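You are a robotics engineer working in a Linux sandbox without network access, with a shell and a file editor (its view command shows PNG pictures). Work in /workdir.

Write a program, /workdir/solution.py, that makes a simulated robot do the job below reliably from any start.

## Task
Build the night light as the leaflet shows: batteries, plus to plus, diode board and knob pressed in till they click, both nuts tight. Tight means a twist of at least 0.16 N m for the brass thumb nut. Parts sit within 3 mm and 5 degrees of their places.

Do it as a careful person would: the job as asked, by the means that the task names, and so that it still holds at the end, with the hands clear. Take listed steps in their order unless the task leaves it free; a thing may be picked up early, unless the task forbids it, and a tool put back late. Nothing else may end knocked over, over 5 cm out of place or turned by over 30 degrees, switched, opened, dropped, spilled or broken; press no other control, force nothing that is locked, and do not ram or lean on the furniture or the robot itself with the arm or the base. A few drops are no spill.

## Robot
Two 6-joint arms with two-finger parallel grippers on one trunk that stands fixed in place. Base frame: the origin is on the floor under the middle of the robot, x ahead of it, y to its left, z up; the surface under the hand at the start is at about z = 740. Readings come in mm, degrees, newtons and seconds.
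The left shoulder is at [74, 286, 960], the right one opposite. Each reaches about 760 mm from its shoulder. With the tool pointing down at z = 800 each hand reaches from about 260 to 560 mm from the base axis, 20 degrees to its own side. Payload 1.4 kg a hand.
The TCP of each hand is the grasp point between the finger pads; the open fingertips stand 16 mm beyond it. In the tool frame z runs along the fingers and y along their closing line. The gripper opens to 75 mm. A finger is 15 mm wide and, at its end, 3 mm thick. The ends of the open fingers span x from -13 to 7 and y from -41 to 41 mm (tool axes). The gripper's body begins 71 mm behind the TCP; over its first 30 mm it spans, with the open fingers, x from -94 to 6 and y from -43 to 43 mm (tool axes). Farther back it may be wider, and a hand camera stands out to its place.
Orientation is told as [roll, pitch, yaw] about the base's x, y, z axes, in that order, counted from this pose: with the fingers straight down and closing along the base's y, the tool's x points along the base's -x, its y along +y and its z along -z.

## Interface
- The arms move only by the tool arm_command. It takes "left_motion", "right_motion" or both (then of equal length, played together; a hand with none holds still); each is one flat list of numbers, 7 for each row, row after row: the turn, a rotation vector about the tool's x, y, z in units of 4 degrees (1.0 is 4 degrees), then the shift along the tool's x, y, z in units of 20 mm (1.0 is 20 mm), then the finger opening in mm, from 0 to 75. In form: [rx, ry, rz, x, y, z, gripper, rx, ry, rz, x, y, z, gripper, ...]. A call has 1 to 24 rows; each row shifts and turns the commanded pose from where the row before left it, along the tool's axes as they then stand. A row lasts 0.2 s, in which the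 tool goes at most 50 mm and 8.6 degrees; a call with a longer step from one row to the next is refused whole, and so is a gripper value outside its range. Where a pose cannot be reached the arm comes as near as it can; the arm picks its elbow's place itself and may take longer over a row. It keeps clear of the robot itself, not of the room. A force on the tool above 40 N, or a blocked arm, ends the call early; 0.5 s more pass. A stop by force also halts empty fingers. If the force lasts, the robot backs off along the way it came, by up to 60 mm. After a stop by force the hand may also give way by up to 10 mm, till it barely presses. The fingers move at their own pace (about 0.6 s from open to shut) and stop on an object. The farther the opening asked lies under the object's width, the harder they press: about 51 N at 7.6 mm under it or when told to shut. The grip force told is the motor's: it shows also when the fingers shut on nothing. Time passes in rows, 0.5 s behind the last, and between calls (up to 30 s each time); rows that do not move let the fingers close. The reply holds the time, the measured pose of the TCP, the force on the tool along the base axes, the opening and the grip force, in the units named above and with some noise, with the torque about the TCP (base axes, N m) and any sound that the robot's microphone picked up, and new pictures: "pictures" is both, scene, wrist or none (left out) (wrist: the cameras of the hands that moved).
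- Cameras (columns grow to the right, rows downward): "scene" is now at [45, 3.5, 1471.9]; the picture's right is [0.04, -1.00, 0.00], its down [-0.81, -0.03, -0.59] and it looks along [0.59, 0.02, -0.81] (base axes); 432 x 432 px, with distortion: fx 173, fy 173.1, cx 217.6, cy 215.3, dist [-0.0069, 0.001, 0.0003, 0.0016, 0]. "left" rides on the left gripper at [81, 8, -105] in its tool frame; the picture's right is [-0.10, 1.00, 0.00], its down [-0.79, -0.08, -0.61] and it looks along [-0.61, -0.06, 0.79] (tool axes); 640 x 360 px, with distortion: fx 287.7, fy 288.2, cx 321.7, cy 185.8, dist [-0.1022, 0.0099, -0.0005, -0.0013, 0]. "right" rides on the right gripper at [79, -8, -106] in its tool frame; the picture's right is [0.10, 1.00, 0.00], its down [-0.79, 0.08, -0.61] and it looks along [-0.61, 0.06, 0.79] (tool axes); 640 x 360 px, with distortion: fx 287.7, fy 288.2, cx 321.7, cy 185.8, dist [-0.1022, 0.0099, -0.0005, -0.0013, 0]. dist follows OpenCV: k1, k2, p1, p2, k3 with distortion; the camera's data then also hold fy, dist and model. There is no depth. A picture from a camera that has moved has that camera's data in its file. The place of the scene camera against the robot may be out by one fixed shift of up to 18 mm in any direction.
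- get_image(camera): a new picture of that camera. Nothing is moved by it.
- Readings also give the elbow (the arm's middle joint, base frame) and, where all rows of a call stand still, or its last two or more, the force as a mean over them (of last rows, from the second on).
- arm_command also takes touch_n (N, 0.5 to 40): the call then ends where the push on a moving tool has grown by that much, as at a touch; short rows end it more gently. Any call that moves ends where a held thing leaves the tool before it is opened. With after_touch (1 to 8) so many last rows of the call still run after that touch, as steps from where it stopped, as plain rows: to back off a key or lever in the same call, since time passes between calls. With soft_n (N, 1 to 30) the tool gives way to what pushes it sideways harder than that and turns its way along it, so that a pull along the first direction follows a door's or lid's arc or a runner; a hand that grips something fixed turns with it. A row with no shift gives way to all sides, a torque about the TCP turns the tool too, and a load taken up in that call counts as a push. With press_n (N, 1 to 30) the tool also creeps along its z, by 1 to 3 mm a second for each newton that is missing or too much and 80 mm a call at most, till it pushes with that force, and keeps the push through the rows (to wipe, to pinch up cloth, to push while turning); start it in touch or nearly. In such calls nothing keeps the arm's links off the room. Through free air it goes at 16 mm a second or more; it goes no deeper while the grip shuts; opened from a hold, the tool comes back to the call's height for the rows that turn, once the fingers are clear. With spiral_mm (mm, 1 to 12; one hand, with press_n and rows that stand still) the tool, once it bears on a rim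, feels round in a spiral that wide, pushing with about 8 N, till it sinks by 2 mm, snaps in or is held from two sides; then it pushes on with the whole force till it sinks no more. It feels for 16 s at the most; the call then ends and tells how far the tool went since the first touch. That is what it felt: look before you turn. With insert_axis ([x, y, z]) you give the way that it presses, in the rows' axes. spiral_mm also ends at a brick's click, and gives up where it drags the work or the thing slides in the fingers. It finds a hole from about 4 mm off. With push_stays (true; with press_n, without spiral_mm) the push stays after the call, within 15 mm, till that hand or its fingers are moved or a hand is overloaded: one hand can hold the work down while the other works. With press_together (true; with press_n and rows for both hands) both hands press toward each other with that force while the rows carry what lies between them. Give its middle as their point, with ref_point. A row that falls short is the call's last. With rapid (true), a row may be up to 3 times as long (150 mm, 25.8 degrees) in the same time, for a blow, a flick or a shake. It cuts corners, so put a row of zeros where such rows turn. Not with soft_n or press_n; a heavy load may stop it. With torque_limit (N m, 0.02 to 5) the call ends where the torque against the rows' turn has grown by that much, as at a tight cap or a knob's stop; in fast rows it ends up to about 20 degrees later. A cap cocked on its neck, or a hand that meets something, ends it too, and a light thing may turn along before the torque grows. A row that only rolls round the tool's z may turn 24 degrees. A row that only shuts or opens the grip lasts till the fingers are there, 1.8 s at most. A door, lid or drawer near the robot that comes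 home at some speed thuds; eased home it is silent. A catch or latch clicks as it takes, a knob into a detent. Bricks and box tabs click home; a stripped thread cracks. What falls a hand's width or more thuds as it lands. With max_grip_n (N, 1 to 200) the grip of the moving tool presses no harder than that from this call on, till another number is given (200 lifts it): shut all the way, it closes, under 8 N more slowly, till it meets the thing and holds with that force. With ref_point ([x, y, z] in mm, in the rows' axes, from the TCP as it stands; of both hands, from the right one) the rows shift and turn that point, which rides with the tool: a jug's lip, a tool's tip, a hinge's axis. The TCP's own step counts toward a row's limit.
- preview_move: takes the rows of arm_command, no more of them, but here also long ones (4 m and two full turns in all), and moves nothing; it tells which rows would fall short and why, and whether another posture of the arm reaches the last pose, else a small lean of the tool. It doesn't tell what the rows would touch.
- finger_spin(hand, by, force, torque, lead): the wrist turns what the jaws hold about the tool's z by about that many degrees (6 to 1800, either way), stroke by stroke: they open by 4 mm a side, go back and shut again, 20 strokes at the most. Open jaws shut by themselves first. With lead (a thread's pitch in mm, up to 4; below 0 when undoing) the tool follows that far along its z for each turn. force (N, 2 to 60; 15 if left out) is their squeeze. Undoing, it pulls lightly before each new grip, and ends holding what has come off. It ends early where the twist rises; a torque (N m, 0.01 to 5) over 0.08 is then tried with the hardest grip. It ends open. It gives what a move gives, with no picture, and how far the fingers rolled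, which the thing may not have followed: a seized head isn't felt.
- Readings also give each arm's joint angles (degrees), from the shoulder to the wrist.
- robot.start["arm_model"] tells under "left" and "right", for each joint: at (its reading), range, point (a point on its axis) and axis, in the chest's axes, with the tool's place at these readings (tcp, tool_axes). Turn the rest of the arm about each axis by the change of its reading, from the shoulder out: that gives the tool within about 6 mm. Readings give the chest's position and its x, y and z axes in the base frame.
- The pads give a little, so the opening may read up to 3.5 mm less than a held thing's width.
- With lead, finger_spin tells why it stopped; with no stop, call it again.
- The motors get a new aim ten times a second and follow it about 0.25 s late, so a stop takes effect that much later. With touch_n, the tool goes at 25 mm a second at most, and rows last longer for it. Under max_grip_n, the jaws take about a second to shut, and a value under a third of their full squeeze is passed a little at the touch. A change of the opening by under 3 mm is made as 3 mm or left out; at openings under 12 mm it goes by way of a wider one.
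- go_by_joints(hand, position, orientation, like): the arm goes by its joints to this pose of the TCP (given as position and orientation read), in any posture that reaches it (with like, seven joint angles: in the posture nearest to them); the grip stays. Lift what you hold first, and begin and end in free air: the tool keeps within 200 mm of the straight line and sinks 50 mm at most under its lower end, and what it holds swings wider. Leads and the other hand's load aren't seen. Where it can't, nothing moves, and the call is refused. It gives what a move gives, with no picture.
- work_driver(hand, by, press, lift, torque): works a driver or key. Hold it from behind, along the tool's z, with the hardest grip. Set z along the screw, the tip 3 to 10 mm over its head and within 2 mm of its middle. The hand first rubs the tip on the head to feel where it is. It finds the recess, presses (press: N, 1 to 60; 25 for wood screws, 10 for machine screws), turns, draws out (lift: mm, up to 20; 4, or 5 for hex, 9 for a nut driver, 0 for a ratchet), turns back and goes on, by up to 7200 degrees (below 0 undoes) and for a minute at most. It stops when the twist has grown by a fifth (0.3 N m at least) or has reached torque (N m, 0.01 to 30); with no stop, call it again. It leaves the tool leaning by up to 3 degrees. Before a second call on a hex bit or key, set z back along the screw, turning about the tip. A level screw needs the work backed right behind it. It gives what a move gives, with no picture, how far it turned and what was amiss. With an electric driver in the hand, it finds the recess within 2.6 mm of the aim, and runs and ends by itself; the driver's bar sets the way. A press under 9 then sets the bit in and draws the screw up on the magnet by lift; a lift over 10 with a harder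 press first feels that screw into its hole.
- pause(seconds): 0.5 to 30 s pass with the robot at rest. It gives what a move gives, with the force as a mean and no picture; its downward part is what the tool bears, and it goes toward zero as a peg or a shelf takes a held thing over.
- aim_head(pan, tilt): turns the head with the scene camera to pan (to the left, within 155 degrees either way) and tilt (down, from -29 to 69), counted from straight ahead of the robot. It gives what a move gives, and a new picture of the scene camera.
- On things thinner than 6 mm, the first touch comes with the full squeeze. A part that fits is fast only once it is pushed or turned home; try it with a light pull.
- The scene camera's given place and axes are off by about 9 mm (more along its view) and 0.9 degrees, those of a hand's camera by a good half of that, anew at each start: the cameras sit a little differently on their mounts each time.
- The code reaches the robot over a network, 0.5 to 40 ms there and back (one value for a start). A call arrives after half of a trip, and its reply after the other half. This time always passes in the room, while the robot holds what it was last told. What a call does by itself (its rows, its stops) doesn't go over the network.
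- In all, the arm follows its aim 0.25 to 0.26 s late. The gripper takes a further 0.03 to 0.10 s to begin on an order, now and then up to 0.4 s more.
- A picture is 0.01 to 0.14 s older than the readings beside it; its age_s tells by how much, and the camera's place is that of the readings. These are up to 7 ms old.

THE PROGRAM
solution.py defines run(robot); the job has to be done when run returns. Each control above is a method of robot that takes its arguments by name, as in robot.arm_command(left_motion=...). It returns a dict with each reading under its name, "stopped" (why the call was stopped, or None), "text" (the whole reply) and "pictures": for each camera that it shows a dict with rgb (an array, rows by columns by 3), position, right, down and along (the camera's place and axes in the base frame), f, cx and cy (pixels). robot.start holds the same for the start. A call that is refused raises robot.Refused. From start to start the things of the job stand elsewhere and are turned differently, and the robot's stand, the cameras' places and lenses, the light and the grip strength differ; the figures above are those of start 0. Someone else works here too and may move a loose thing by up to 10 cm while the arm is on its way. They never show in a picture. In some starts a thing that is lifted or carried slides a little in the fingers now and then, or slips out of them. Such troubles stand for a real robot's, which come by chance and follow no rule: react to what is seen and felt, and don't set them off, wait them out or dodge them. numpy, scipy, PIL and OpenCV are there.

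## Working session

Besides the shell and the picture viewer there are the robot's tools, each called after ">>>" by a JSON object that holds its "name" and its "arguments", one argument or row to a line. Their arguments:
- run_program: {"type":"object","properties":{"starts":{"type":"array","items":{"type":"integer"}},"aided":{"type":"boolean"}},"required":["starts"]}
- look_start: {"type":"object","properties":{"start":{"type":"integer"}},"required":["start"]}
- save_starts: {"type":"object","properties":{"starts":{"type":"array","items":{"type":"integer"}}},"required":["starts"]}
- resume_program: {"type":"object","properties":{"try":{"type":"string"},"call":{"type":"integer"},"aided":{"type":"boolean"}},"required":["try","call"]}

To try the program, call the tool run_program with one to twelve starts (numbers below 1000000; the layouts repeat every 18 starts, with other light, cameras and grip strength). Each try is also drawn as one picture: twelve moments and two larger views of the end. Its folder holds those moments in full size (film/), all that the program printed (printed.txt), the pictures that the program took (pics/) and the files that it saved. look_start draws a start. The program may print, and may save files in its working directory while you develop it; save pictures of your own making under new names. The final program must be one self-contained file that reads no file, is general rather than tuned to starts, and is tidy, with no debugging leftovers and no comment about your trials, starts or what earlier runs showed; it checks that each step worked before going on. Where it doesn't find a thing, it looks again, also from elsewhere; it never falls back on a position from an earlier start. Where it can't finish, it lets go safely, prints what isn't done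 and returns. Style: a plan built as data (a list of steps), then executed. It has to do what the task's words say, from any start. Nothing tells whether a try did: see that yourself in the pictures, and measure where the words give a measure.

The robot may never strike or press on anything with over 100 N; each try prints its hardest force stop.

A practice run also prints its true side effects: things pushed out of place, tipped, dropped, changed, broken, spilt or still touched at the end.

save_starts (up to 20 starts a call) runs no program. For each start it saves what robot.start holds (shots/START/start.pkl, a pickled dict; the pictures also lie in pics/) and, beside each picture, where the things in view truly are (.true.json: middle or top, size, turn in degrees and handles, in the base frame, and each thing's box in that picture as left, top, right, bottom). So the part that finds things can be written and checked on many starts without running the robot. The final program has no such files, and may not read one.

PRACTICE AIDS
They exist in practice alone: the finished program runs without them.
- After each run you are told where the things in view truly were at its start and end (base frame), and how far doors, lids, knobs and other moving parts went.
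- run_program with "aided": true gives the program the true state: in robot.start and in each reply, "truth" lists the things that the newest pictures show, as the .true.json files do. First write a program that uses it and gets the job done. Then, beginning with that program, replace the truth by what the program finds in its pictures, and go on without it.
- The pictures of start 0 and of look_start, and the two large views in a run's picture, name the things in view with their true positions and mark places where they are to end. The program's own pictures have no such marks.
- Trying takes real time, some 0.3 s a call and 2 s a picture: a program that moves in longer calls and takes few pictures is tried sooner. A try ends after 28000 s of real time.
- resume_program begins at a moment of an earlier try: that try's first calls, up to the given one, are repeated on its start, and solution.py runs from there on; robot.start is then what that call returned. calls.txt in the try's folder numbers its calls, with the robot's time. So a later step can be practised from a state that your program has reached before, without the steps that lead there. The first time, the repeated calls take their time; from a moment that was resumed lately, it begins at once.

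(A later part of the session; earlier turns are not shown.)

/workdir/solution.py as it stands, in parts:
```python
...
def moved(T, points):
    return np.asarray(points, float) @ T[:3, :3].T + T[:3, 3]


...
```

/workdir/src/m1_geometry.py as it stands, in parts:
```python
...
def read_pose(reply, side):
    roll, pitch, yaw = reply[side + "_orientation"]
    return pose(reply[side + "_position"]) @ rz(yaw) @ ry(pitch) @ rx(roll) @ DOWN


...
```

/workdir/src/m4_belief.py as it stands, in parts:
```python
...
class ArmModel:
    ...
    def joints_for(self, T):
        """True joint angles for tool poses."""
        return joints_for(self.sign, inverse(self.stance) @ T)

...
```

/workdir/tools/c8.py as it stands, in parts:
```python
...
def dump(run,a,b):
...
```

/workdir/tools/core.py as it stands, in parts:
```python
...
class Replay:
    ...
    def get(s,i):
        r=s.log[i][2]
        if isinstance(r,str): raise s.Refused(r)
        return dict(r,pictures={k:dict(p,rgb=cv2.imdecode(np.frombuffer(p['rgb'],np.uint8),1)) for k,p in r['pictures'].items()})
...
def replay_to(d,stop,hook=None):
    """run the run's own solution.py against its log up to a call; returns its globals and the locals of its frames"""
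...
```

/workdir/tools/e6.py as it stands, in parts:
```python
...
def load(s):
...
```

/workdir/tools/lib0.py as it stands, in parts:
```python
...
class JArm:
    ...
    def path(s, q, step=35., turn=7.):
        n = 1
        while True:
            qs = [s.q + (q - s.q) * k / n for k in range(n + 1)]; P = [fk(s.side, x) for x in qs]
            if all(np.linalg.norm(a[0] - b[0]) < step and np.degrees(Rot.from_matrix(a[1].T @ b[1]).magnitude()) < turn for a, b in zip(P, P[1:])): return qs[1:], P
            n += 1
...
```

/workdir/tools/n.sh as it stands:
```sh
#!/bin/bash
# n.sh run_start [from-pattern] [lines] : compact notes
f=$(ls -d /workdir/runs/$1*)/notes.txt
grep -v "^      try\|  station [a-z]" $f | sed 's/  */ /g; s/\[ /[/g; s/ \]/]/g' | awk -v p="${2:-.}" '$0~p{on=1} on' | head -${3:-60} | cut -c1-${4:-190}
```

```bash
cd /workdir; tools/n.sh 029_start89 "== second nut" 30 | tail -21; cat > tools/lg.py <<'E'
# lg.py run a b : calls with joint readings
from core import *
d=glob.glob('/workdir/runs/'+sys.argv[1]+'*')[0]; L=pickle.load(open(d+'/log.pkl','rb'))
for i in range(int(sys.argv[2]),int(sys.argv[3])+1):
    n,kw,r=L[i]
    if isinstance(r,str): print(i,n,'REFUSED',r[:200]); continue
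    side=kw.get('hand') or kw.get('camera') or ('left' if 'left_motion' in kw else 'right')
    if n=='get_image': print(i,n); continue
    q=joints_for(1 if side=='left' else -1,read_pose(r,side))
    print(i,side[0],n[:3],len(kw.get(side+'_motion',[]))//7,'t%.0f'%r['time_s'],q,np.array(r[side+'_position']).round(1),r[side+'_ft_force'],r[side+'_opening'],[l[:260] for l in r['text'].split('\n') if not l.startswith(('left','right','time','chest','head'))] or '')
E
python3 tools/lg.py 029_start89 299 322 | sed 's/  */ /g'
```

```text
 [299] base True 1.00/80/0.6 slip 0 
 [299] diode board None None 
 [299] nut True 1.00/43/0.4 slip 0 
 [301] base True 0.99/105/1.2 slip 0 
 [301] diode board None None 
 [301] nut True 1.00/43/0.6 slip 0 
 steer 7 miss 6.08 [0. 3.25 0. 1.33 0. -0.02]
 [310] base True 1.00/73/0.8 slip 0 
 [310] diode board None None 
 [310] nut True 1.00/43/0.5 slip 0 
 steer 3 miss 0.45 [0. 2.69 0. 0.1 -0.03 0.]
 [314] base True 1.00/76/1.0 slip 0 
 [314] diode board None None 
 [314] nut True 1.00/43/0.4 slip 0 
 steer 0 miss 0.12 [0. 2.64 0. -0.03 0.01 -0.]
 hover [-3.8 -5.3 28.75] 21.30445918111991
 sunk [4. 5.07 7.9] 0.452377035579957 [-2.4, -1.2, 0.3]
 landed 0 [4. 5.07 7.9] 0.452377035579957 TRUE [-100.98 2.9 61.] yaw -39.0 tilt 3 base [394.0, -49.0, 769.0] 150.0
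 pull 0.5547700629642804 90.0 TRUE [-101.08 -2.93 60.] yaw -128.0 tilt 1 base [394.0, -49.0, 769.0] 150.0
 [321] base True 0.95/96/1.5 slip 0 
 [321] diode board None None 
299 r arm 9 t570 [23.32 71.28 23.37 85.67 88.88 15.52] [490.6 -98. 844.9] [0.9, -0.1, 0.4] 22.4 
300 r arm 7 t572 [22.77 69.55 32.49 78.38 88.85 14.97] [ 492.5 -102.5 820.1] [2.9, 1.0, -0.1] 22.4 
301 get_image
302 r arm 2 t574 [22.79 69.67 32.58 78.48 88.46 14.99] [ 491. -101.7 819. ] [-0.4, -1.5, -0.1] 22.4 
303 r arm 2 t574 [22.79 70.41 29.51 80.03 88.25 15. ] [494.4 -99.6 825.5] [-4.9, -0.8, -0.5] 22.4 
304 r arm 2 t576 [22.81 70.95 26.66 81.41 88.29 15.02] [497.9 -98.1 832.6] [-0.9, -0.5, 0.3] 22.4 
305 r arm 2 t577 [22.84 71.69 23.9 83.33 88.32 15.04] [498.2 -97.8 838.1] [-1.5, -1.2, -0.4] 22.4 
306 r arm 2 t578 [22.8 71.17 26.11 82.91 88.4 15. ] [ 493.7 -100.3 833.9] [1.1, 1.0, -1.0] 22.4 
307 r arm 2 t578 [22.77 71.29 26.08 83.11 88.32 14.98] [ 492.8 -100.7 833.2] [-2.0, -1.1, -0.7] 22.4 
308 r arm 2 t580 [22.75 71.77 23.03 83.57 88.16 14.96] [500.1 -97.3 840.9] [0.4, -0.1, 0.7] 22.4 
309 r arm 2 t581 [22.79 72.18 20.98 84.89 88.14 14.99] [500.6 -96.7 846. ] [0.5, 0.2, 0.6] 22.4 
310 get_image
311 r arm 2 t582 [22.76 71.67 23.91 84.34 88.16 14.97] [494.4 -99.6 839. ] [0.7, 1.2, 0.1] 22.4 
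312 r arm 2 t583 [22.77 70.71 26.06 82.71 88.07 14.98] [495.3 -98.9 837.7] [2.8, 1.5, -0.7] 22.4 
313 r arm 2 t584 [22.76 71.18 25.27 83.35 88.09 14.97] [494.6 -99.3 837.3] [1.6, 1.7, -0.3] 22.4 
314 get_image
315 r arm 5 t585 [22.79 72.24 28.58 82.42 88.19 15.07] [ 484.4 -103.6 816.4] [-2.4, -1.2, 0.3] 22.4 
316 r arm 1 t586 [22.79 72.24 28.58 82.42 88.19 15.07] [ 484.4 -103.6 816.4] [-3.1, -1.5, 0.2] 22.4 
317 r arm 9 t588 [ 19.02 51.19 69.1 61.71 88.63 100.08] [ 486. -103.1 814.4] [2.5, 1.5, 3.7] 22.4 
318 r arm 3 t590 [ 18.87 51.24 68.82 61.88 88.33 100.22] [ 487. -103.2 815.4] [-0.2, -0.5, -1.1] 22.4 
319 r arm 1 t590 [ 18.83 51.24 68.8 61.88 88.23 100.17] [ 487.1 -103.2 815.6] [0.5, 0.7, -1.2] 22.4 
320 r arm 2 t591 [ 18.82 51.35 68.74 61.95 88.31 100.16] [ 487. -103.6 814.9] [-0.4, 0.3, -0.4] 42.3 
321 r arm 6 t593 [23.29 69.27 33.42 78.53 88.82 16.09] [487.1 -99.1 819.1] [-6.0, -1.8, 0.7] 42.3 
322 r arm 2 t594 [23.67 69.43 31.76 78.67 87.65 15.58] [489.7 -91.3 824.3] [-0.2, -0.4, 0.1] 9.0 
```

```bash
cd /workdir; tools/n.sh 029_start20 " station " 40 | grep -v "^ found\|base True" | head -30; python3 tools/lg.py 029_start20 38 46 | sed 's/  */ /g'
```

```text
 station 209 [323. 25. 743. 0. 0. 150.] [41.48 39.9]
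 base: left cost 0.0 final True gap 8.0 tool [-1.5 0. 25.05 0. -0. 180.] goal [323. 25. 743. 0. 0. 150.]
 steer 2 miss 2.66 [0. 0. 0. 0.59 0.02 0.]
 grasp err [0.81 0.9 -0.81 -0.16 0.07 -0.25]
 in hand [-0.48 -0.06 0.84 0. 0.09 0.3] 57.8 [-0.2, 0.7, -9.7]
 battery: right cost 2.0 final True gap 8.0 tool [-11.65 -0. 13.75 15.69 -0. 179.32] goal [373.53 -17.09 768.38 0. 0. 150.28]
 [40] battery True 0.93/69/0.7 slip 0 
 [41] battery True 0.96/70/1.8 slip 0 
 steer 0 miss 1.18 [0. 0. 0. -0.09 0.34 0.]
TROUBLE call 42: the right arm has stopped short: out of reach
== first battery, plus to plus try 1 call 42 t 138
 station 207 [325.4 23.61 743.18 0. 0. 150.29] [32.85 32.85]
 battery: right cost 3.8 final True gap 8.0 tool [14.35 -0. 13.75 15.69 -0. 179.32] goal [373.55 -17.11 768.38 0. 0. 150.29]
 [45] battery True 0.86/63/0.2 slip 0 
 [46] battery False None 0.11/7/1.5
TROUBLE call 46: the battery is not where it was
== first battery, plus to plus try 2 call 46 t 151
 station 207 [325.4 23.62 743.18 0. 0. 150.29] [32.92 32.92]
 battery: left cost 4.1 final True gap 8.0 tool [-8.83 -0. 14.18 31.26 -0. 177.27] goal [373.54 -17.1 768.38 0. 0. 150.29]
 [54] battery True 0.96/70/1.5 slip 0 
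 [55] battery True 0.92/66/1.7 slip 0 
 steer 2 miss 3.10 [0. 0. 0. 0.33 -0.84 0.]
TROUBLE call 59: the left arm has stopped short: out of reach
== first battery, plus to plus try 3 call 59 t 189
 [63] fingers True 1.00/110/2.0 slip 0 
 [64] fingers True 0.97/107/2.6 slip 0 
 [73] fingers True 0.99/109/1.5 slip 0 
 [74] fingers True 0.83/91/1.5 slip 0 
38 l arm 24 t131 [-26.16 3.52 107.68 68.09 90.08 -1.36] [279.6 409.3 950. ] [3.3, 0.2, 1.2] 69.8 
39 l arm 2 t132 [-29.23 2. 108.88 68.51 90.18 -1.93] [266.8 418. 951.8] [2.7, 0.7, 0.7] 69.8 
40 r arm 16 t135 [ 21.83 4.32 141.44 29.64 97.88 44.4 ] [ 257.2 -212.7 809.8] [3.3, 1.3, -0.7] 45.0 
41 r arm 6 t137 [ 22.73 10.59 143.55 21.75 98.09 44.46] [ 256. -210.2 780.6] [0.5, -0.4, 1.9] 30.0 
42 r arm 4 t138 [ 22.44 12.95 143.86 19.38 97.82 44.59] [ 256.3 -210.3 771.2] [0.6, 0.6, 1.8] 30.0 
43 r arm 9 t141 [ 22.05 2.96 140.76 32.45 97.74 43.4 ] [ 253. -213.7 817.2] [-0.2, 0.9, -3.5] 30.0 
44 r go_ 0 t148 [ 22.03 2.93 140.65 32.44 97.88 43.38] [ 254. -213.8 817.6] [-0.3, 0.6, 0.3] 30.0 
45 r arm 3 t149 [ 26.69 1.04 145.1 30.02 98.34 48.81] [ 233.5 -203.1 809.2] [2.1, 0.2, -0.9] 45.0 
46 r arm 6 t151 [ 27.09 6.86 147.74 21.8 98.64 49.35] [ 232.2 -202.9 781.8] [0.1, -0.8, 2.0] 30.0 
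```

```bash
cd /workdir; cat > /tmp/q.py <<'E'
import sys; sys.path.insert(0,'/workdir/tools')
from core import *
L=pickle.load(open('/workdir/runs/029_start20/log.pkl','rb'))
print(L[42][2]['text'][:900])
for i,l in enumerate(L):
    if 'out of reach' in l[2].get('text',''): 
        side='left' if 'left_motion' in l[1] else 'right'; print(i,l[2][side+'_position'],l[2][side+'_joint angles'],l[2][side+'_elbow'],[x for x in l[2]['text'].split('\n') if 'out of' in x][0][:330])
L=pickle.load(open('/workdir/runs/029_start89/log.pkl','rb'))
for i in (292,300,303,305,309,317): print(L[i][2]['right_joint angles'],joints_for(-1,read_pose(L[i][2],'right')))
E
python3 /tmp/q.py; python3 tools/pics.py 2>&1 | tail -1; cat tools/pics.py
```

```text
time_s: 138.3
left_position: [266.0, 418.2, 951.4]
left_orientation: [0.3, -0.5, 27.3]
left_ft_force: [1.7, 1.0, 0.4]
left_torque: [-0.02, -0.06, 0.04]
left_opening: 69.8
left_grip_force: 0.1
left_joint angles: [-29.3, 1.9, 0.0, 109.1, 68.5, 90.2, -2.0]
left_elbow: [85.0, 314.0, 1223.9]
right_position: [256.3, -210.3, 771.2]
right_orientation: [-2.9, -8.2, -22.2]
right_ft_force: [0.6, 0.6, 1.8]
right_torque: [-0.07, 0.01, -0.02]
right_opening: 30.0
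right_grip_force: 0.1
right_joint angles: [22.4, 13.0, 0.0, 143.9, 19.3, 97.8, 44.5]
right_elbow: [132.9, -270.0, 1217.0]
right hand out of reach, approached as far as the arm can: row 3 (row 3: the arm would meet the robot's body; short by 6.0 mm and 0.0 degrees)
right joints allow a turn about the tool's z of: [70.0, -140.0]
chest position: [0.0, 0.2, 959.8]
chest axes: [[1.0, 0.0, 0.0], [0.0, 1.0, 0.0], [0.0, 0.0, 1.0]]
head pan, tilt: [14.
42 [256.3, -210.3, 771.2] [22.4, 13.0, 0.0, 143.9, 19.3, 97.8, 44.5] [132.9, -270.0, 1217.0] right hand out of reach, approached as far as the arm can: row 3 (row 3: the arm would meet the robot's body; short by 6.0 mm and 0.0 degrees)
59 [253.5, -212.4, 804.8] [69.8, 67.9, 0.0, 38.5, 59.3, 102.4, 46.8] [151.1, 51.9, 1060.0] left hand out of reach, approached as far as the arm can: row 1 (row 1: the arm would meet the robot's body; short by 5.0 mm and 0.0 degrees)
94 [257.4, -211.9, 773.3] [22.1, 12.3, 0.0, 143.9, 19.6, 97.9, 43.8] [131.1, -271.0, 1217.9] right hand out of reach, approached as far as the arm can: row 3 (row 3: the arm would meet the robot's body; short by 7.0 mm and 1.0 degrees)
122 [248.5, -210.1, 806.3] [70.4, 66.1, 0.0, 41.6, 58.0, 103.1, 46.3] [148.0, 54.0, 1067.0] left hand out of reach, approached as far as the arm can: row 4 (row 4: the arm would meet the robot's body; short by 5.0 mm and 0.0 degrees)
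[-37.3, 15.2, 0.0, 131.7, 33.8, 90.5, 10.4] [-37.24  15.2  131.63  33.89  90.58  10.46]
[22.8, 69.6, 0.0, 32.4, 78.4, 88.8, 15.0] [22.77 69.55 32.49 78.38 88.85 14.97]
[22.8, 70.5, 0.0, 29.4, 80.1, 88.2, 15.0] [22.79 70.41 29.51 80.03 88.25 15.  ]
[22.8, 71.9, 0.0, 23.5, 83.6, 88.3, 15.0] [22.84 71.69 23.9  83.33 88.32 15.04]
[22.8, 72.4, 0.0, 20.6, 85.1, 88.2, 15.0] [22.79 72.18 20.98 84.89 88.14 14.99]
[19.0, 51.2, 0.0, 69.0, 61.7, 88.7, 100.0] [ 19.02  51.19  69.1   61.71  88.63 100.08]
IndexError: list index out of range
# pics.py run cols scale crop(x0,y0,x1,y1|-) idx...   montage of logged pictures by call index
from core import *
R=Replay(glob.glob('/workdir/runs/'+sys.argv[1]+'*')[0]); cols=int(sys.argv[2]); sc=float(sys.argv[3]); crop=[0,0,640,360] if sys.argv[4]=='-' else [int(x) for x in sys.argv[4].split(',')]
have=[i for i,l in enumerate(R.log) if not isinstance(l[2],str) and l[2]['pictures']]; out=[]
for a in sys.argv[5:]:
    idx=[i for i in have if int(a.split(':')[0])<=i<=int(a.split(':')[1])] if ':' in a else [min(have,key=lambda i:abs(i-int(a)))]
    for i in idx:
        for k,p in R.get(i)['pictures'].items():
            o=cv2.resize(p['rgb'][crop[1]:crop[3],crop[0]:crop[2]],None,fx=sc,fy=sc,interpolation=cv2.INTER_CUBIC if sc>1 else cv2.INTER_AREA)
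            o=(255*(o/255.)**.8).astype(np.uint8); cv2.putText(o,f'{i}{k[0]}',(2,12),0,.45,(255,0,0),1); out.append(o)
save('/workdir/view/a.png',grid(out,cols))
```

```bash
cd /workdir; cat > /tmp/q.py <<'E'
import sys; sys.path.insert(0,'/workdir/tools')
from core import *
L=pickle.load(open('/workdir/runs/029_start20/log.pkl','rb'))
for i,l in enumerate(L):
    if 'out of reach' in l[2].get('text',''): 
        side='left' if 'left_motion' in l[1] else 'right'; T=read_pose(l[2],side); print(i,l[2][side+'_orientation'],moved(T,(80,8 if side=='left' else -8,-105)),moved(T,(-44,0,-166)))
E
python3 /tmp/q.py; grep -l preview_move runs/*/solution.py | tail -3; ls tools | tr '\n' ' '; cat tools/t7.py | head -40
```

```text
42 [-2.9, -8.2, -22.2] [ 168.07 -177.19  863.98] [ 277.9  -210.04  941.57]
59 [-2.3, -18.7, -21.1] [ 155.91 -161.66  878.22] [ 245.17 -202.04  976.02]
94 [-2.8, -8.5, -21.8] [ 168.43 -179.4   865.58] [ 278.06 -211.43  943.78]
122 [-1.6, -19.2, -22.2] [ 150.79 -158.42  878.9 ] [ 238.2  -200.89  977.48]
runs/024_start17/solution.py
a.py a1.py a2.py a3.py a4.py a5.py a6.py a7.py a8.py a9.py all.sh b0.py b1.py b2.py b3.py b4.py b5.py b6.py b7.py b8.py ba.py build.sh c0.py c1.py c2.py c3.py c4.py c5.py c6.py c7.py c8.py core.py d0.py d1.py d2.py dry.py e0.py e1.py e2.py e3.py e4.py e5.py e6.py e7.py e8.py e9.py f0.py f1.py f2.py f3.py f4.py f5.py f6.py f7.py f8.py fr.py g1.py g2.py lay.py lg.py lib0.py mk.sh mont.py n.sh ov.py pics.py sm.sh sub.py t1.py t2.py t3.py t4.py t5.py t6.py t7.py t8.py t9.py t_common.py vis0.py def run(robot):
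    import pickle
    b=Bench(robot); L,R=b.arms; L.anchor(); R.anchor(); b.park(L); out=[]
    R.follow(between(R.joints,joints_for(-1,at(330,-150,900,45)@DOWN))); R.anchor(); q0=R.motors
    def probe(poses):
        qs=joints_for(-1,np.array(poses)); ok=joint_room(qs)>0
        if not ok.any(): return
        k=ok.argmax(); poses=poses[k:]; qs=qs[k:]; n=len(poses) if (joint_room(qs)>0).all() else (joint_room(qs)>0).argmin(); poses=poses[:min(n,20)]
        P=[chain(-1,q)[0] for q in np.linspace(q0,qs[0],5)]+poses[1:]
        rows=[]
        for a,c in zip(P,P[1:]):
            s=to_twist(inverse(a)@c); rows+=[*(s[3:]/4),*(s[:3]/20),40.]
        r=robot.preview_move(right_motion=[float(v) for v in rows]); out.append((np.array(P[1:]),r['text']))
    for z in (760,820,900):
        for y in (-200,-100,0,80):
            for yaw in (-60,0,60,90,120,150,175):
                probe([at(x,y,z,yaw)@DOWN for x in np.arange(330,50,-10)])
    pickle.dump(out,open('probe.pkl','wb'))
    for P,t in out[:40:8]: note(t)
```

```bash
cd /workdir; tools/n.sh 029_start27 "== second nut" 34 | grep -v "fingers"; python3 tools/pics.py 029_start27 3 .7 - 331:339 
```

```text
== second nut try 0 call 329 t 624
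 station 251 [393.78 24.3 743.06 0.03 0.01 -110.49] [21.87 21.87]
 nut: right cost 10.4 final False gap 8.0 tool [-4.17 0. 21.68 0. -20. 0.] goal [478.05 0. 740. 0. 0. 0.]
 [332] nut None None 
TROUBLE call 332: the nut is not where it was
== second nut try 1 call 332 t 640
 found nut True [613.94 -347.41 739.98 0.01 -0.04 0.06] [225. 75.]
 station 251 [393.8 24.3 743.06 0.03 0.01 -110.49] [24.58 24.58]
 nut: right cost 13.2 final False gap 8.0 tool [-4.02 1.08 21.68 -2.62 -19.89 -14.85] goal [478.05 0. 740. 0. 0. 120.]
 [338] nut True 1.00/46/0.4 slip 0 
 [339] nut None None 
TROUBLE call 339: the nut is not where it was
== second nut try 2 call 339 t 668
 found nut True [616.98 -347.36 739.98 0.01 -0.05 0.05] [299. 2.]
 station 251 [393.81 24.27 743.06 0.02 0.01 -110.49] [28.19 28.19]
 nut: right cost 16.8 final False gap 8.0 tool [-6.62 -1.77 21.57 3.93 -29.83 14.65] goal [478.05 0. 740. 0. 0. 60.]
 [345] nut None None 
TROUBLE call 345: the nut is not where it was
== second nut try 3 call 345 t 689
 found base True [393.43 24.21 742.99 -0.01 0.05 -110.55] [2957. 107.]
 found pane board True [452.64 -295.4 739.99 -0.01 -0.03 -90.1] [1636. 100.]
 found frame board True [473.84 332.85 739.96 0.03 0.03 -89.08] [1523. 4.]
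 found orange pane True [473.77 -229.63 745.58 -0.14 -0.68 -90.22] [197. 10.]
 found green pane True [548.06 -358.08 746.22 -0.06 0.11 -90.23] [362. 29.]
 found blue pane True [548.54 -229.88 746.32 -0.03 -0.16 -90.35] [422. 8.]
 found nut True [613.27 -347.91 740. -0.04 -0.03 0.14] [201. 18.]
 found knob True [426.16 -152.41 743.21 -17.92 -1.81 -0.18] [367.65 27.]
 station 255 [393.3 24.28 743. -0.01 0.05 -110.58] [28.24 28.24]
 nut: right cost 16.9 final False gap 8.0 tool [-3.61 2.08 21.68 -5.24 -19.54 -29.69] goal [478.05 0. 740. 0. 0. 60.]
 [367] nut False None 0.11/3/2.6
```

View /workdir/view/a.png

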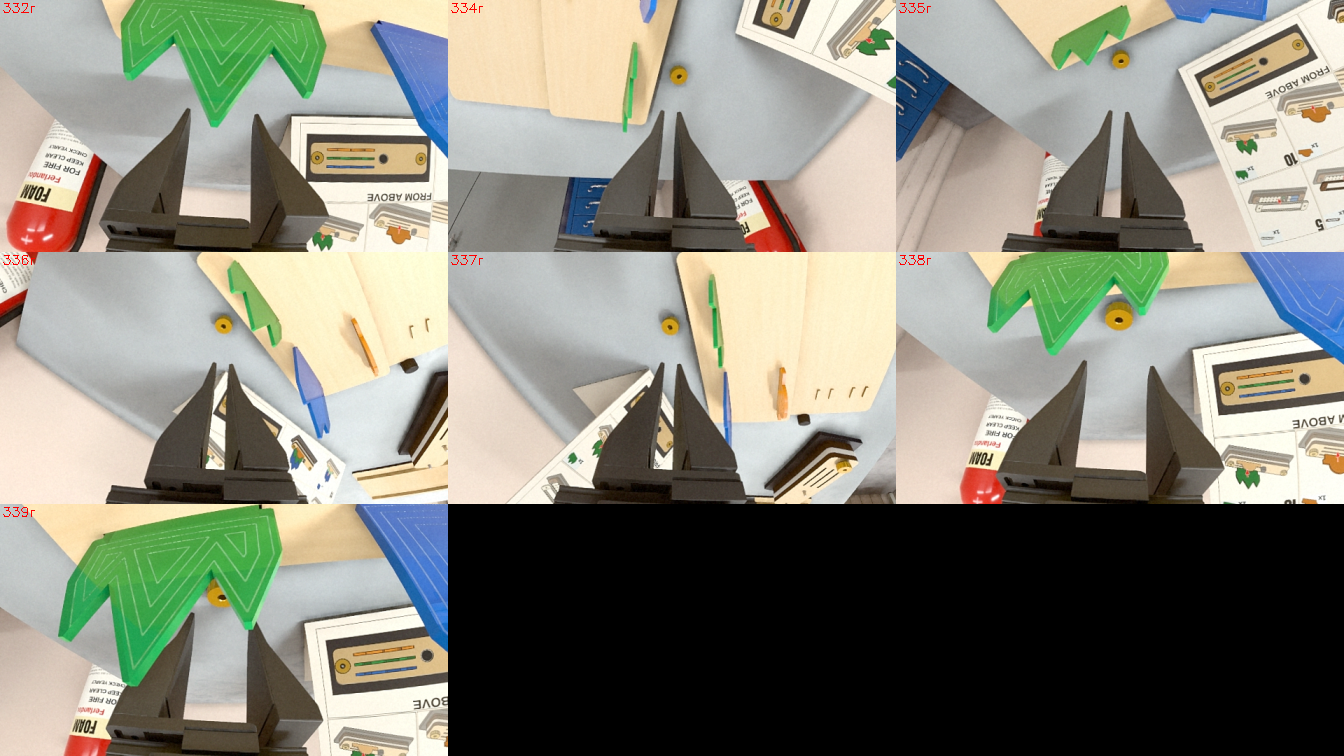

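```bash
cd /workdir; cat > tools/mv.py <<'E'
# mv.py run : when did things move (truth)
from core import *
d=glob.glob('/workdir/runs/'+sys.argv[1]+'*')[0]; L=pickle.load(open(d+'/log.pkl','rb')); last={}
for i,l in enumerate(L):
    for t in (l[2].get('truth') or []) if not isinstance(l[2],str) else []:
        if any(w in t['name'] for w in sys.argv[2:]):
            p=last.get(t['name'])
            if p and np.abs(np.array(p[1])-t['centre']).max()>=1: print(t['name'],'calls',p[0],i,p[1],'->',t['centre'],t['yaw'],t['tilt'],'t%.0f'%l[2].get('time_s',0))
            last[t['name']]=(i,t['centre'])
E
python3 tools/mv.py 029_start27 "pane parts" green;  python3 tools/mv.py 029_start22 white; tools/n.sh 029_start27 "try 4" 60 | grep -v "fingers\|station\|found" | head -20; grep -A14 "white frame try 1" runs/029_start22/notes.txt | cut -c1-150;  python3 tools/pics.py 029_start22 3 .7 - 298:304 
```

```text
green acrylic pane calls 367 368 [548.0, -357.0, 793.0] -> [546.0, -357.0, 793.0] -90.0 3 t790
pane parts board calls 402 403 [453.0, -295.0, 750.0] -> [451.0, -295.0, 750.0] -90.0 0 t934
white acrylic frame calls 297 298 [550.0, 528.0, 755.0] -> [605.0, 510.0, 750.0] -79.0 10 t491
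white acrylic frame calls 298 299 [605.0, 510.0, 750.0] -> [643.0, 501.0, 745.0] -75.0 0 t494
== second nut try 4 call 367 t 786
 nut: right cost 18.6 final False gap 8.0 tool [-4.02 -1.08 21.68 2.62 -19.89 14.85] goal [478.05 0. 740. 0. 0. 60.]
 [372] nut None None 
TROUBLE call 372: the nut is not where it was
== second nut try 5 call 372 t 805
 nut: right cost 21.9 final False gap 8.0 tool [-4.02 1.08 21.68 -2.62 -19.89 -14.85] goal [478.05 0. 740. 0. 0. 60.]
 [377] nut True 1.00/59/0.4 slip 0 
 [378] nut None None 
TROUBLE call 378: the nut is not where it was
== second nut try 6 call 378 t 826
 nut: right cost 17.4 final False gap 8.0 tool [-3.61 -2.08 21.68 5.24 -19.54 29.69] goal [478.05 0. 740. 0. 0. 0.]
 [400] nut True 0.86/60/3.3 slip 0 
 [401] nut None None 
TROUBLE call 401: the nut is not where it was
cpu 292.402024324
== white frame try 1 call 298 t 491
      try [488.   460.   755.99   0.     0.    88.  ] -> [486.27 461.09 755.94  -0.    -0.    88.  ] [  0. 731.]
      try [599.99 491.87 743.    -1.08   1.19  84.  ] -> [601.   505.06 742.93 -21.55  -8.56  86.29] [ 50. 506.]
      try [599.49 492.05 743.     4.8    4.32  83.92] -> [602.83 494.73 743.11   4.77   4.3   83.92] [  0. 653.]
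      try [504.   464.   755.99   0.     0.   -92.  ] -> [504.01 462.8  755.96   0.     0.   -92.  ] [  0. 798.]
      try [523.91 582.65 750.26 -15.65   1.04   0.14] -> [507.07 582.97 748.51 -17.66   2.69  -1.86] [110. 564.]
      try [591.88 472.36 748.95   2.75   3.78 -71.96] -> [613.39 475.49 754.75 -21.76  19.9  -70.72] [ 33. 344.]
      try [491.91 582.6  750.61 -16.24   1.05   0.15] -> [492.13 584.03 750.61 -16.14   1.04   0.03] [  0. 711.]
      try [523.93 586.67 749.68 -15.45   0.81   0.11] -> [509.01 583.77 746.34 -17.01   2.62  -1.86] [109. 422.]
      try [586.66 495.59 748.97 -13.91  10.43 -71.45] -> [589.01 495.29 749.01 -13.83  10.36 -71.49] [  0. 344.]
      try [604. 600. 740.   0.   0. 112.] -> [621.27 602.34 740.09  -8.58 -22.37 105.8 ] [ 54. 280.]
      try [483.86 582.56 749.66 -16.79   1.03  -3.91] -> [483.9  584.81 749.7  -16.68   1.02  -3.96] [  0. 746.]
      try [523.63 568.02 749.27   0.33   4.19   3.98] -> [524.64 568.9  749.31   0.33   4.17   4.  ] [  0. 608.]
      try [608. 600. 740.   0.   0. 108.] -> [612.07 607.86 740.24   0.     0.   108.  ] [  0. 416.]
      try [616. 600. 740.   0.   0. -80.] -> [623.76 606.8  740.32  -0.     0.   -80.  ] [  0. 450.]
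```

View /workdir/view/a.png

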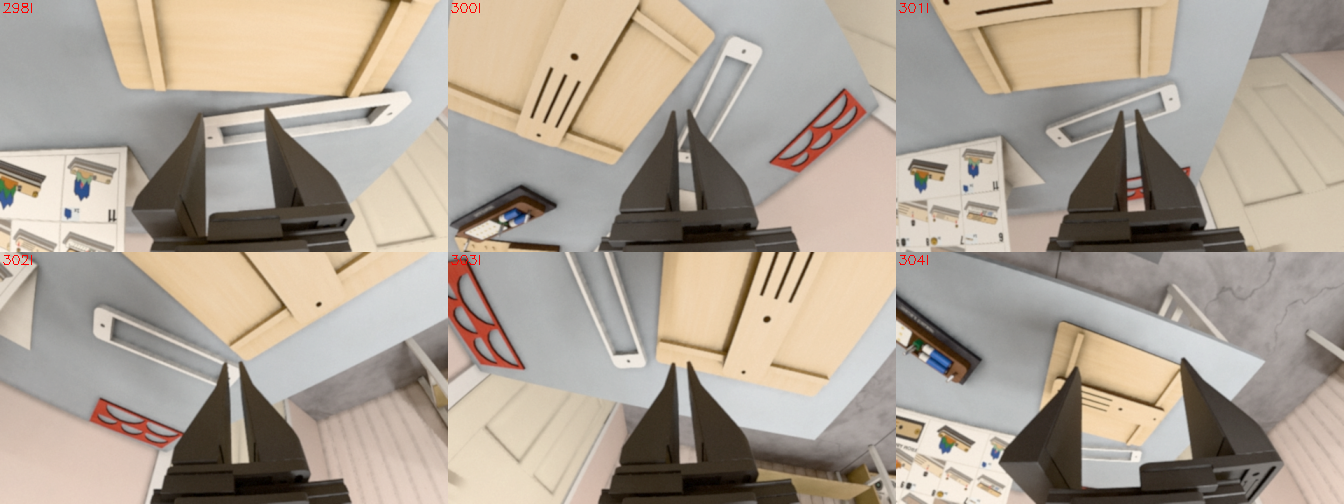

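```bash
cd /workdir; python3 tools/lg.py 029_start27 365 369 | sed 's/  */ /g'; tools/n.sh 029_start22 "== diode" 200 | grep -v "True 0.[89]\|True 1" | head -52; python3 tools/pics.py 029_start27 2 1 - 367:368 
```

```text
365 r arm 12 t748 [25.91 33.91 67.61 81.6 88.25 11.3 ] [ 380.7 -129. 951.7] [-5.2, -1.9, -0.7] 7.8 
366 r arm 10 t751 [ 38.94 3.79 107.13 71.31 87.93 19.52] [ 231.3 -135. 954.1] [2.8, 0.8, 1.2] 7.8 
367 r arm 22 t786 [-4.95 76.14 21.24 66.08 97.46 24.23] [ 614.8 -351.8 808.6] [-0.5, -0.2, 0.7] 44.8 
368 r arm 14 t790 [-7.71 53.38 45.93 71.12 88.01 71.87] [ 571.3 -321.2 899.3] [-0.8, -0.1, -2.4] 7.8 
369 r arm 9 t792 [-6.59 63.26 24.11 81.52 88.54 23.46] [ 563.5 -336.3 906.9] [-0.1, -0.9, 0.5] 7.8 
== diode board try 0 call 118 t 238
 station 237 [400.38 78.89 743.23 -0.01 -0.01 -119.76] [35.19 35.19]
 diode board: right cost 0.0 final True gap 8.0 tool [-1.5 0. 18.8 0. -0. 180.] goal [380.53 44.17 757.79 -0.01 -0.01 -119.76]
 steer 0 miss 0.16 [0. 0. 0. 0.04 -0. 0.]
 grasp err [-0.16 0.18 -0.69 -0.18 -0.22 0.03]
 in hand [0.14 0.14 0.89 0.48 0.19 -0.01] 41.6 [0.7, 0.0, -3.1]
 steer 1 miss 0.26 [0. 0.85 0. -0.02 0.08 0.18]
 steer 1 miss 0.36 [0. 0.89 0. 0.02 -0.06 0.11]
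 steer 5 miss 0.10 [0. 1.06 0. 0.02 -0.01 -0.02]
 hover [-3.47 0.62 16.65] 8.149859043534388
 sunk [-0.43 -0.17 8.43] -0.07482582177469865 [-1.8, -2.3, 0.4]
 rubbed [0.05 -0.57 5.45] -3.0549266591446447 [-3.5, -3.5, 6.6]
 landed 0 [0.05 -0.57 5.45] -3.0549266591446447 TRUE [38.94 0.55 28.] yaw -180.0 tilt 1 base [399.0, 76.0, 769.0] -120.0
 press 4 [-1.4, -0.7, 5.5] [381.05 46.3 783.11] []
 press 8 [-4.7, -4.8, 8.3] [380.12 46.1 782.18] []
 press 12 [2.0, 1.4, 14.0] [380.7 46.64 781.02] []
 press 17 [-3.4, -4.1, 18.0] [380.22 46.33 779.57] []
 press 22 [-3.2, -2.9, 23.6] [380.5 46.73 778.14] []
 press 27 [-1.7, -0.6, 27.2] [380.08 47.08 776.44] []
 press 32 [-1.3, -0.3, 4.1] [380.16 46.94 782.07] ['stops so far: 1', 'stopped in row 4 (right hand): the arm was blocked; the commanded pose is now the measured one']
 steer 7 miss 0.32 [0. 0.04 0. 0.04 -0.07 0.03]
 steer 1 miss 0.38 [0. 0.13 0. 0.02 -0.11 -0.01]
 steer 3 miss 0.41 [0. 0.18 0. -0.09 0.03 0.05]
 hover [-0.23 -0.02 9.97] 1.474330346907049
 sunk [-0.99 -0.08 9.3] 0.8022365197892434 [0.6, 0.7, 0.2]
 rubbed [-0.19 -0.24 6.09] -2.406540957342191 [1.0, 2.2, 6.2]
 rubbed [0.18 -0.51 5.64] -2.859144331860353 [-4.4, -2.8, 4.9]
 landed 1 [0.18 -0.51 5.64] -2.859144331860353 TRUE [35.85 -0.09 28.] yaw -180.0 tilt 2 base [399.0, 76.0, 769.0] -120.0
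 steer 7 miss 0.54 [0. 0.76 0. 0.09 -0.11 -0.04]
 steer 2 miss 0.36 [0. 0.77 0. 0.07 0.06 0.04]
 steer 7 miss 0.66 [0. 0.78 0. 0.14 0.03 0.]
 hover [-1.83 0.55 14.54] 6.0385265450250465
 sunk [0.94 -0.33 9.3] 0.7964319503458448 [-2.8, -2.7, -0.1]
 rubbed [2.02 -0.15 5.19] -3.305104710139677 [-3.5, -3.6, 4.7]
 landed 2 [2.02 -0.15 5.19] -3.305104710139677 TRUE [36.35 -0.95 28.] yaw -180.0 tilt 1 base [399.0, 76.0, 769.0] -120.0
 press 4 [-0.2, 0.4, 4.6] [381.93 46.03 782.82] ['stops so far: 1']
 press 8 [-2.4, -2.6, 8.5] [381.36 46.1 781.9] ['stops so far: 1']
 press 12 [0.0, -0.6, 12.6] [381.48 46.2 781.03] ['stops so far: 1']
 press 17 [0.5, 0.0, 17.3] [381.4 46.24 779.88] ['stops so far: 1']
 press 22 [-1.3, -2.0, 22.4] [381.24 46.36 778.66] ['stops so far: 1']
 press 27 [-1.5, -1.0, 27.8] [380.75 46.51 777.07] ['stops so far: 1']
 press 32 [-0.9, -0.6, 4.0] [381.22 46.92 781.98] ['stops so far: 2', 'stopped in row 4 (right hand): the arm was blocked; the commanded pose is now the measured one']
 steer 7 miss 0.33 [0. 0.62 0. -0.06 0.03 -0.03]
 steer 7 miss 0.92 [0. 1.78 0. 0.19 0.11 0.12]
 steer 4 miss 0.23 [0. 1.99 0. -0.04 0.04 0.03]
 hover [-6.69 0.94 23.88] 15.37710837298523
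 sunk [-3.27 0.55 13.16] 4.659622424225926 [-0.8, -1.2, -0.5]
 rubbed [-1.25 0.15 6.05] -2.452142331588721 [-5.0, -5.0, 2.8]
 rubbed [-2.96 0.7 5.64] -2.8647477101217653 [-0.1, 0.2, 5.9]
 landed 3 [-2.96 0.7 5.64] -2.8647477101217653 TRUE [38.08 0.05 28.] yaw -179.0 tilt 1 base [399.0, 76.0, 769.0] -120.0
 steer 4 miss 0.25 [0. 0.43 0. -0.02 -0.08 -0.11]
 steer 3 miss 0.35 [0. 0.57 0. 0.07 -0.05 -0.]
```

View /workdir/view/a.png

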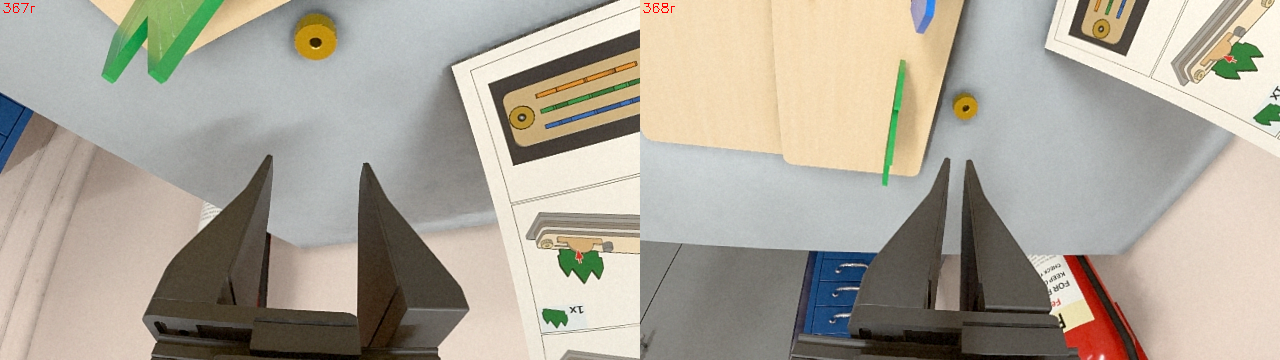

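```bash
cd /workdir; cat > tools/g3.py <<'E'
from core import *
import core
def hook(G):
    G['note']=lambda *a:None; G['CALLS']=[0]; G['truth']=lambda *a:''; G['sounds']=lambda a:''
    A=G['Arm']; old=A.nudge
    def nudge(s,change,**o):
        b=s.motors.copy(); k=s.kick.copy(); old(s,change,**o); w=(np.sign(change)>0).astype(int)
        out.append((s.robot.n,s.side[0],change.copy(),s.motors-b,k[w,np.arange(6)],s.droop.copy(),s.friction.copy(),b))
    A.nudge=nudge
out=[]
replay_to(sys.argv[1],int(sys.argv[2]),hook); pickle.dump(out,open('/tmp/nudges.pkl','wb'))
for n,sd,c,d,k,dr,fr,b in out[-int(sys.argv[3]):]: print(n,sd,'want',c[3:],'got',d,'kick',k[3:],'droop',dr[1:5])
print(fr,b)
E
time python3 tools/g3.py 029_start22 215 75 | sed 's/  */ /g; s/\[ /[/g; s/ \]/]/g'
```

```text
48 l want [-0.08 -0.32 -0.17] got [-0.03 -0.18 0.19 -0.67 -0.14 -0.1] kick [1.65 1.72 1.42] droop [-0.69 0.79 -0.42 -0.22]
49 l want [0.45 -0.31 -0.15] got [-0.05 0. 0.01 0.23 -0.38 -0.11] kick [1.65 1.96 1.51] droop [-0.69 0.79 -0.42 -0.22]
50 l want [0.36 -0.04 -0.16] got [0.05 0.04 -0.1 0.26 -0.09 0.] kick [1.94 1.86 1.57] droop [-0.69 0.79 -0.42 -0.22]
51 l want [0.28 0.15 -0.12] got [0.03 -0.07 0.12 0.38 0.03 -0.15] kick [2.07 1.72 1.78] droop [-0.69 0.79 -0.42 -0.22]
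52 l want [-0.18 0.19 -0.04] got [-0.06 -0. 0.04 -0.41 -0.02 -0.08] kick [1.26 1.88 1.74] droop [-0.69 0.79 -0.42 -0.22]
54 l want [-0. 0.17 0.07] got [0.01 0.03 -0.05 0.07 0.1 0.2] kick [0.96 2.16 1.42] droop [-0.69 0.79 -0.42 -0.22]
55 l want [-0.02 0.15 -0.] got [0.05 -0.03 0.12 -0.11 0.2 0.06] kick [0.96 2.25 1.68] droop [-0.69 0.79 -0.42 -0.22]
56 l want [-0. 0.19 -0.01] got [0.02 -0.02 0.04 -0.03 0.1 0.02] kick [0.96 2.2 1.68] droop [-0.69 0.79 -0.42 -0.22]
57 l want [-0.02 0.18 -0.02] got [-0.03 -0.02 0.2 0.02 0.11 -0.06] kick [0.96 2.31 1.68] droop [-0.69 0.79 -0.42 -0.22]
58 l want [-0.22 0.01 0.01] got [0.02 0.05 0.11 -0.17 -0. 0.02] kick [0.96 2.39 1.26] droop [-0.69 0.79 -0.42 -0.22]
59 l want [-0.17 0.06 0.01] got [-0.03 -0.04 0.09 -0.16 0.09 -0.01] kick [1.02 2.39 1.26] droop [-0.69 0.79 -0.42 -0.22]
60 l want [-0.1 -0.1 -0.01] got [-0.12 -0.01 0. -0.06 -0.2 -0.11] kick [1.03 1.79 1.68] droop [-0.69 0.79 -0.42 -0.22]
62 l want [-0.14 -0.2 -0.03] got [-0.03 0.04 -0.05 0.01 -0.1 0.06] kick [1.08 1.67 1.68] droop [-0.69 0.79 -0.42 -0.22]
63 l want [-0.09 -0.23 -0.12] got [0.07 -0.03 0.17 -0.49 -0.12 -0.16] kick [1.27 1.8 1.68] droop [-0.69 0.79 -0.42 -0.22]
64 l want [0.23 -0.01 0.04] got [0.12 0.01 0.09 0.14 0.01 0.26] kick [1.94 1.94 1.26] droop [-0.69 0.79 -0.42 -0.22]
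87 r want [-0.4 0.47 0.2] got [0.06 0.65 0.3 -1. 0.3 0.41] kick [1.65 1.72 1.42] droop [-0.51 -0.34 0.36 0.14]
88 r want [0.4 0.5 0.02] got [0.02 -0.1 0.27 0.13 0.14 0.] kick [1.65 1.94 1.14] droop [-0.51 -0.34 0.36 0.14]
89 r want [0.17 0.42 0.01] got [0. 0.32 -0.2 -0.33 0.08 0.01] kick [1.98 2.27 1.14] droop [-0.51 -0.34 0.36 0.14]
90 r want [0.55 0.34 0.] got [-0.03 -0.24 0.53 -0.39 -0.02 -0.02] kick [2.3 2.59 1.14] droop [-0.51 -0.34 0.36 0.14]
91 r want [0.6 0.26 0.03] got [-0. 0.03 -0.04 0.11 0.01 -0.] kick [2.63 2.92 1.14] droop [-0.51 -0.34 0.36 0.14]
92 r want [0.59 0.25 0.03] got [0.05 -0.21 0.39 -0.3 0.11 0.05] kick [2.95 3.02 1.14] droop [-0.51 -0.34 0.36 0.14]
93 r want [0.56 0.29 -0.01] got [0. -0.08 0.15 -0.08 0. 0.] kick [2.95 3.02 1.42] droop [-0.51 -0.34 0.36 0.14]
94 r want [0.53 0.29 -0.02] got [0.08 -0.02 0.08 -0.07 0.09 -0.02] kick [2.95 3.02 1.42] droop [-0.51 -0.34 0.36 0.14]
96 r want [0.63 -0.01 -0.04] got [0.07 -0.39 0.75 -0.37 0.03 0.07] kick [2.95 1.72 1.42] droop [-0.51 -0.34 0.36 0.14]
97 r want [0.45 0.19 -0.11] got [-0.06 -0.34 0.07 0.18 -0.04 -0.05] kick [2.95 3.02 1.56] droop [-0.51 -0.34 0.36 0.14]
98 r want [0.31 0.05 -0.06] got [-0.01 0.02 0.18 0.06 0.49 -0.29] kick [2.95 3.02 1.63] droop [-0.51 -0.34 0.36 0.14]
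99 r want [0.13 -0.46 0.07] got [-0.02 0.19 -0.4 0.22 -0.12 0.16] kick [2.95 1.72 1.14] droop [-0.51 -0.34 0.36 0.14]
100 r want [0.25 -0.46 0.] got [0.02 0.23 -0.47 0.35 0.02 0.01] kick [2.83 2.05 1.02] droop [-0.51 -0.34 0.36 0.14]
101 r want [0.25 -0.41 -0.01] got [-0.05 -0.22 0.85 -0.89 -0.45 -0.03] kick [2.71 2.38 1.33] droop [-0.51 -0.34 0.36 0.14]
102 r want [0.38 -0.26 0.02] got [0.01 0.08 -0.15 -0.03 0.04 0.1] kick [2.95 2.33 1.02] droop [-0.51 -0.34 0.36 0.14]
103 r want [0.49 -0.26 -0.03] got [0. 0. 0. 0. 0. 0.] kick [2.95 2.66 1.33] droop [-0.51 -0.34 0.36 0.14]
105 r want [0.53 -0.02 -0.03] got [-0.05 -0.52 -0.01 0.13 -0.06 -0.03] kick [2.95 2.98 1.33] droop [-0.51 -0.34 0.36 0.14]
106 r want [0.47 -0.12 -0.] got [0.01 -0.08 -0.25 1.18 -0.51 -0.03] kick [2.95 2.98 1.33] droop [-0.51 -0.34 0.36 0.14]
107 r want [-0.64 0.43 0.01] got [0.07 -0.06 0.05 -0.06 0.78 -0.02] kick [1.26 2.63 1.02] droop [-0.51 -0.34 0.36 0.14]
108 r want [-0.61 0.1 0.04] got [-0.01 0.19 0.07 -0.19 0.23 0.26] kick [1.59 2.24 1.02] droop [-0.51 -0.34 0.36 0.14]
109 r want [-0.48 -0.15 -0.18] got [0.02 0.04 -0.04 0.01 -0.08 -0.17] kick [1.91 2.59 1.33] droop [-0.51 -0.34 0.36 0.14]
110 r want [-0.45 -0.02 -0.12] got [0.03 0.12 0.25 -0.57 0.05 -0.05] kick [2.24 2.69 1.35] droop [-0.51 -0.34 0.36 0.14]
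130 r want [-0.02 -0.1 0.19] got [0.02 -0.16 -0.17 0.18 -0.33 0.02] kick [2.08 2.69 0.73] droop [-0.21 -0.53 0.18 0.21]
132 r want [0.13 0.15 0.2] got [-0.04 -0.05 0.01 0.2 0.23 0.06] kick [2.56 2.06 0.94] droop [-0.21 -0.53 0.18 0.21]
134 r want [-0.07 -0.2 0.12] got [-0.02 0.09 -0.17 -0.18 -0.25 -0.02] kick [2.08 2.39 1.12] droop [-0.21 -0.53 0.18 0.21]
135 r want [0.09 -0.15 0.12] got [-0. -0.11 -0.11 0.46 -0.26 0.09] kick [2.47 2.33 1.3] droop [-0.21 -0.53 0.18 0.21]
136 r want [-0.18 0.05 0.07] got [0.03 0. -0.06 0.02 0.21 0.13] kick [1.94 1.95 1.34] droop [-0.21 -0.53 0.18 0.21]
137 r want [-0.16 0.06 0.05] got [-0.03 0.01 -0.14 -0.4 0.13 0.08] kick [2.2 1.74 1.26] droop [-0.21 -0.53 0.18 0.21]
138 r want [0.12 -0.08 -0.06] got [-0. -0.01 -0.01 0.24 -0.08 -0.11] kick [2.08 2.2 1.43] droop [-0.21 -0.53 0.18 0.21]
[0.27 1.47 0.8 1.1 1.06 0.79] [48.49 61.87 52.23 60.47 87.13 -8.87]
real	1m54.390s
user	2m8.387s
sys	0m3.254s
```

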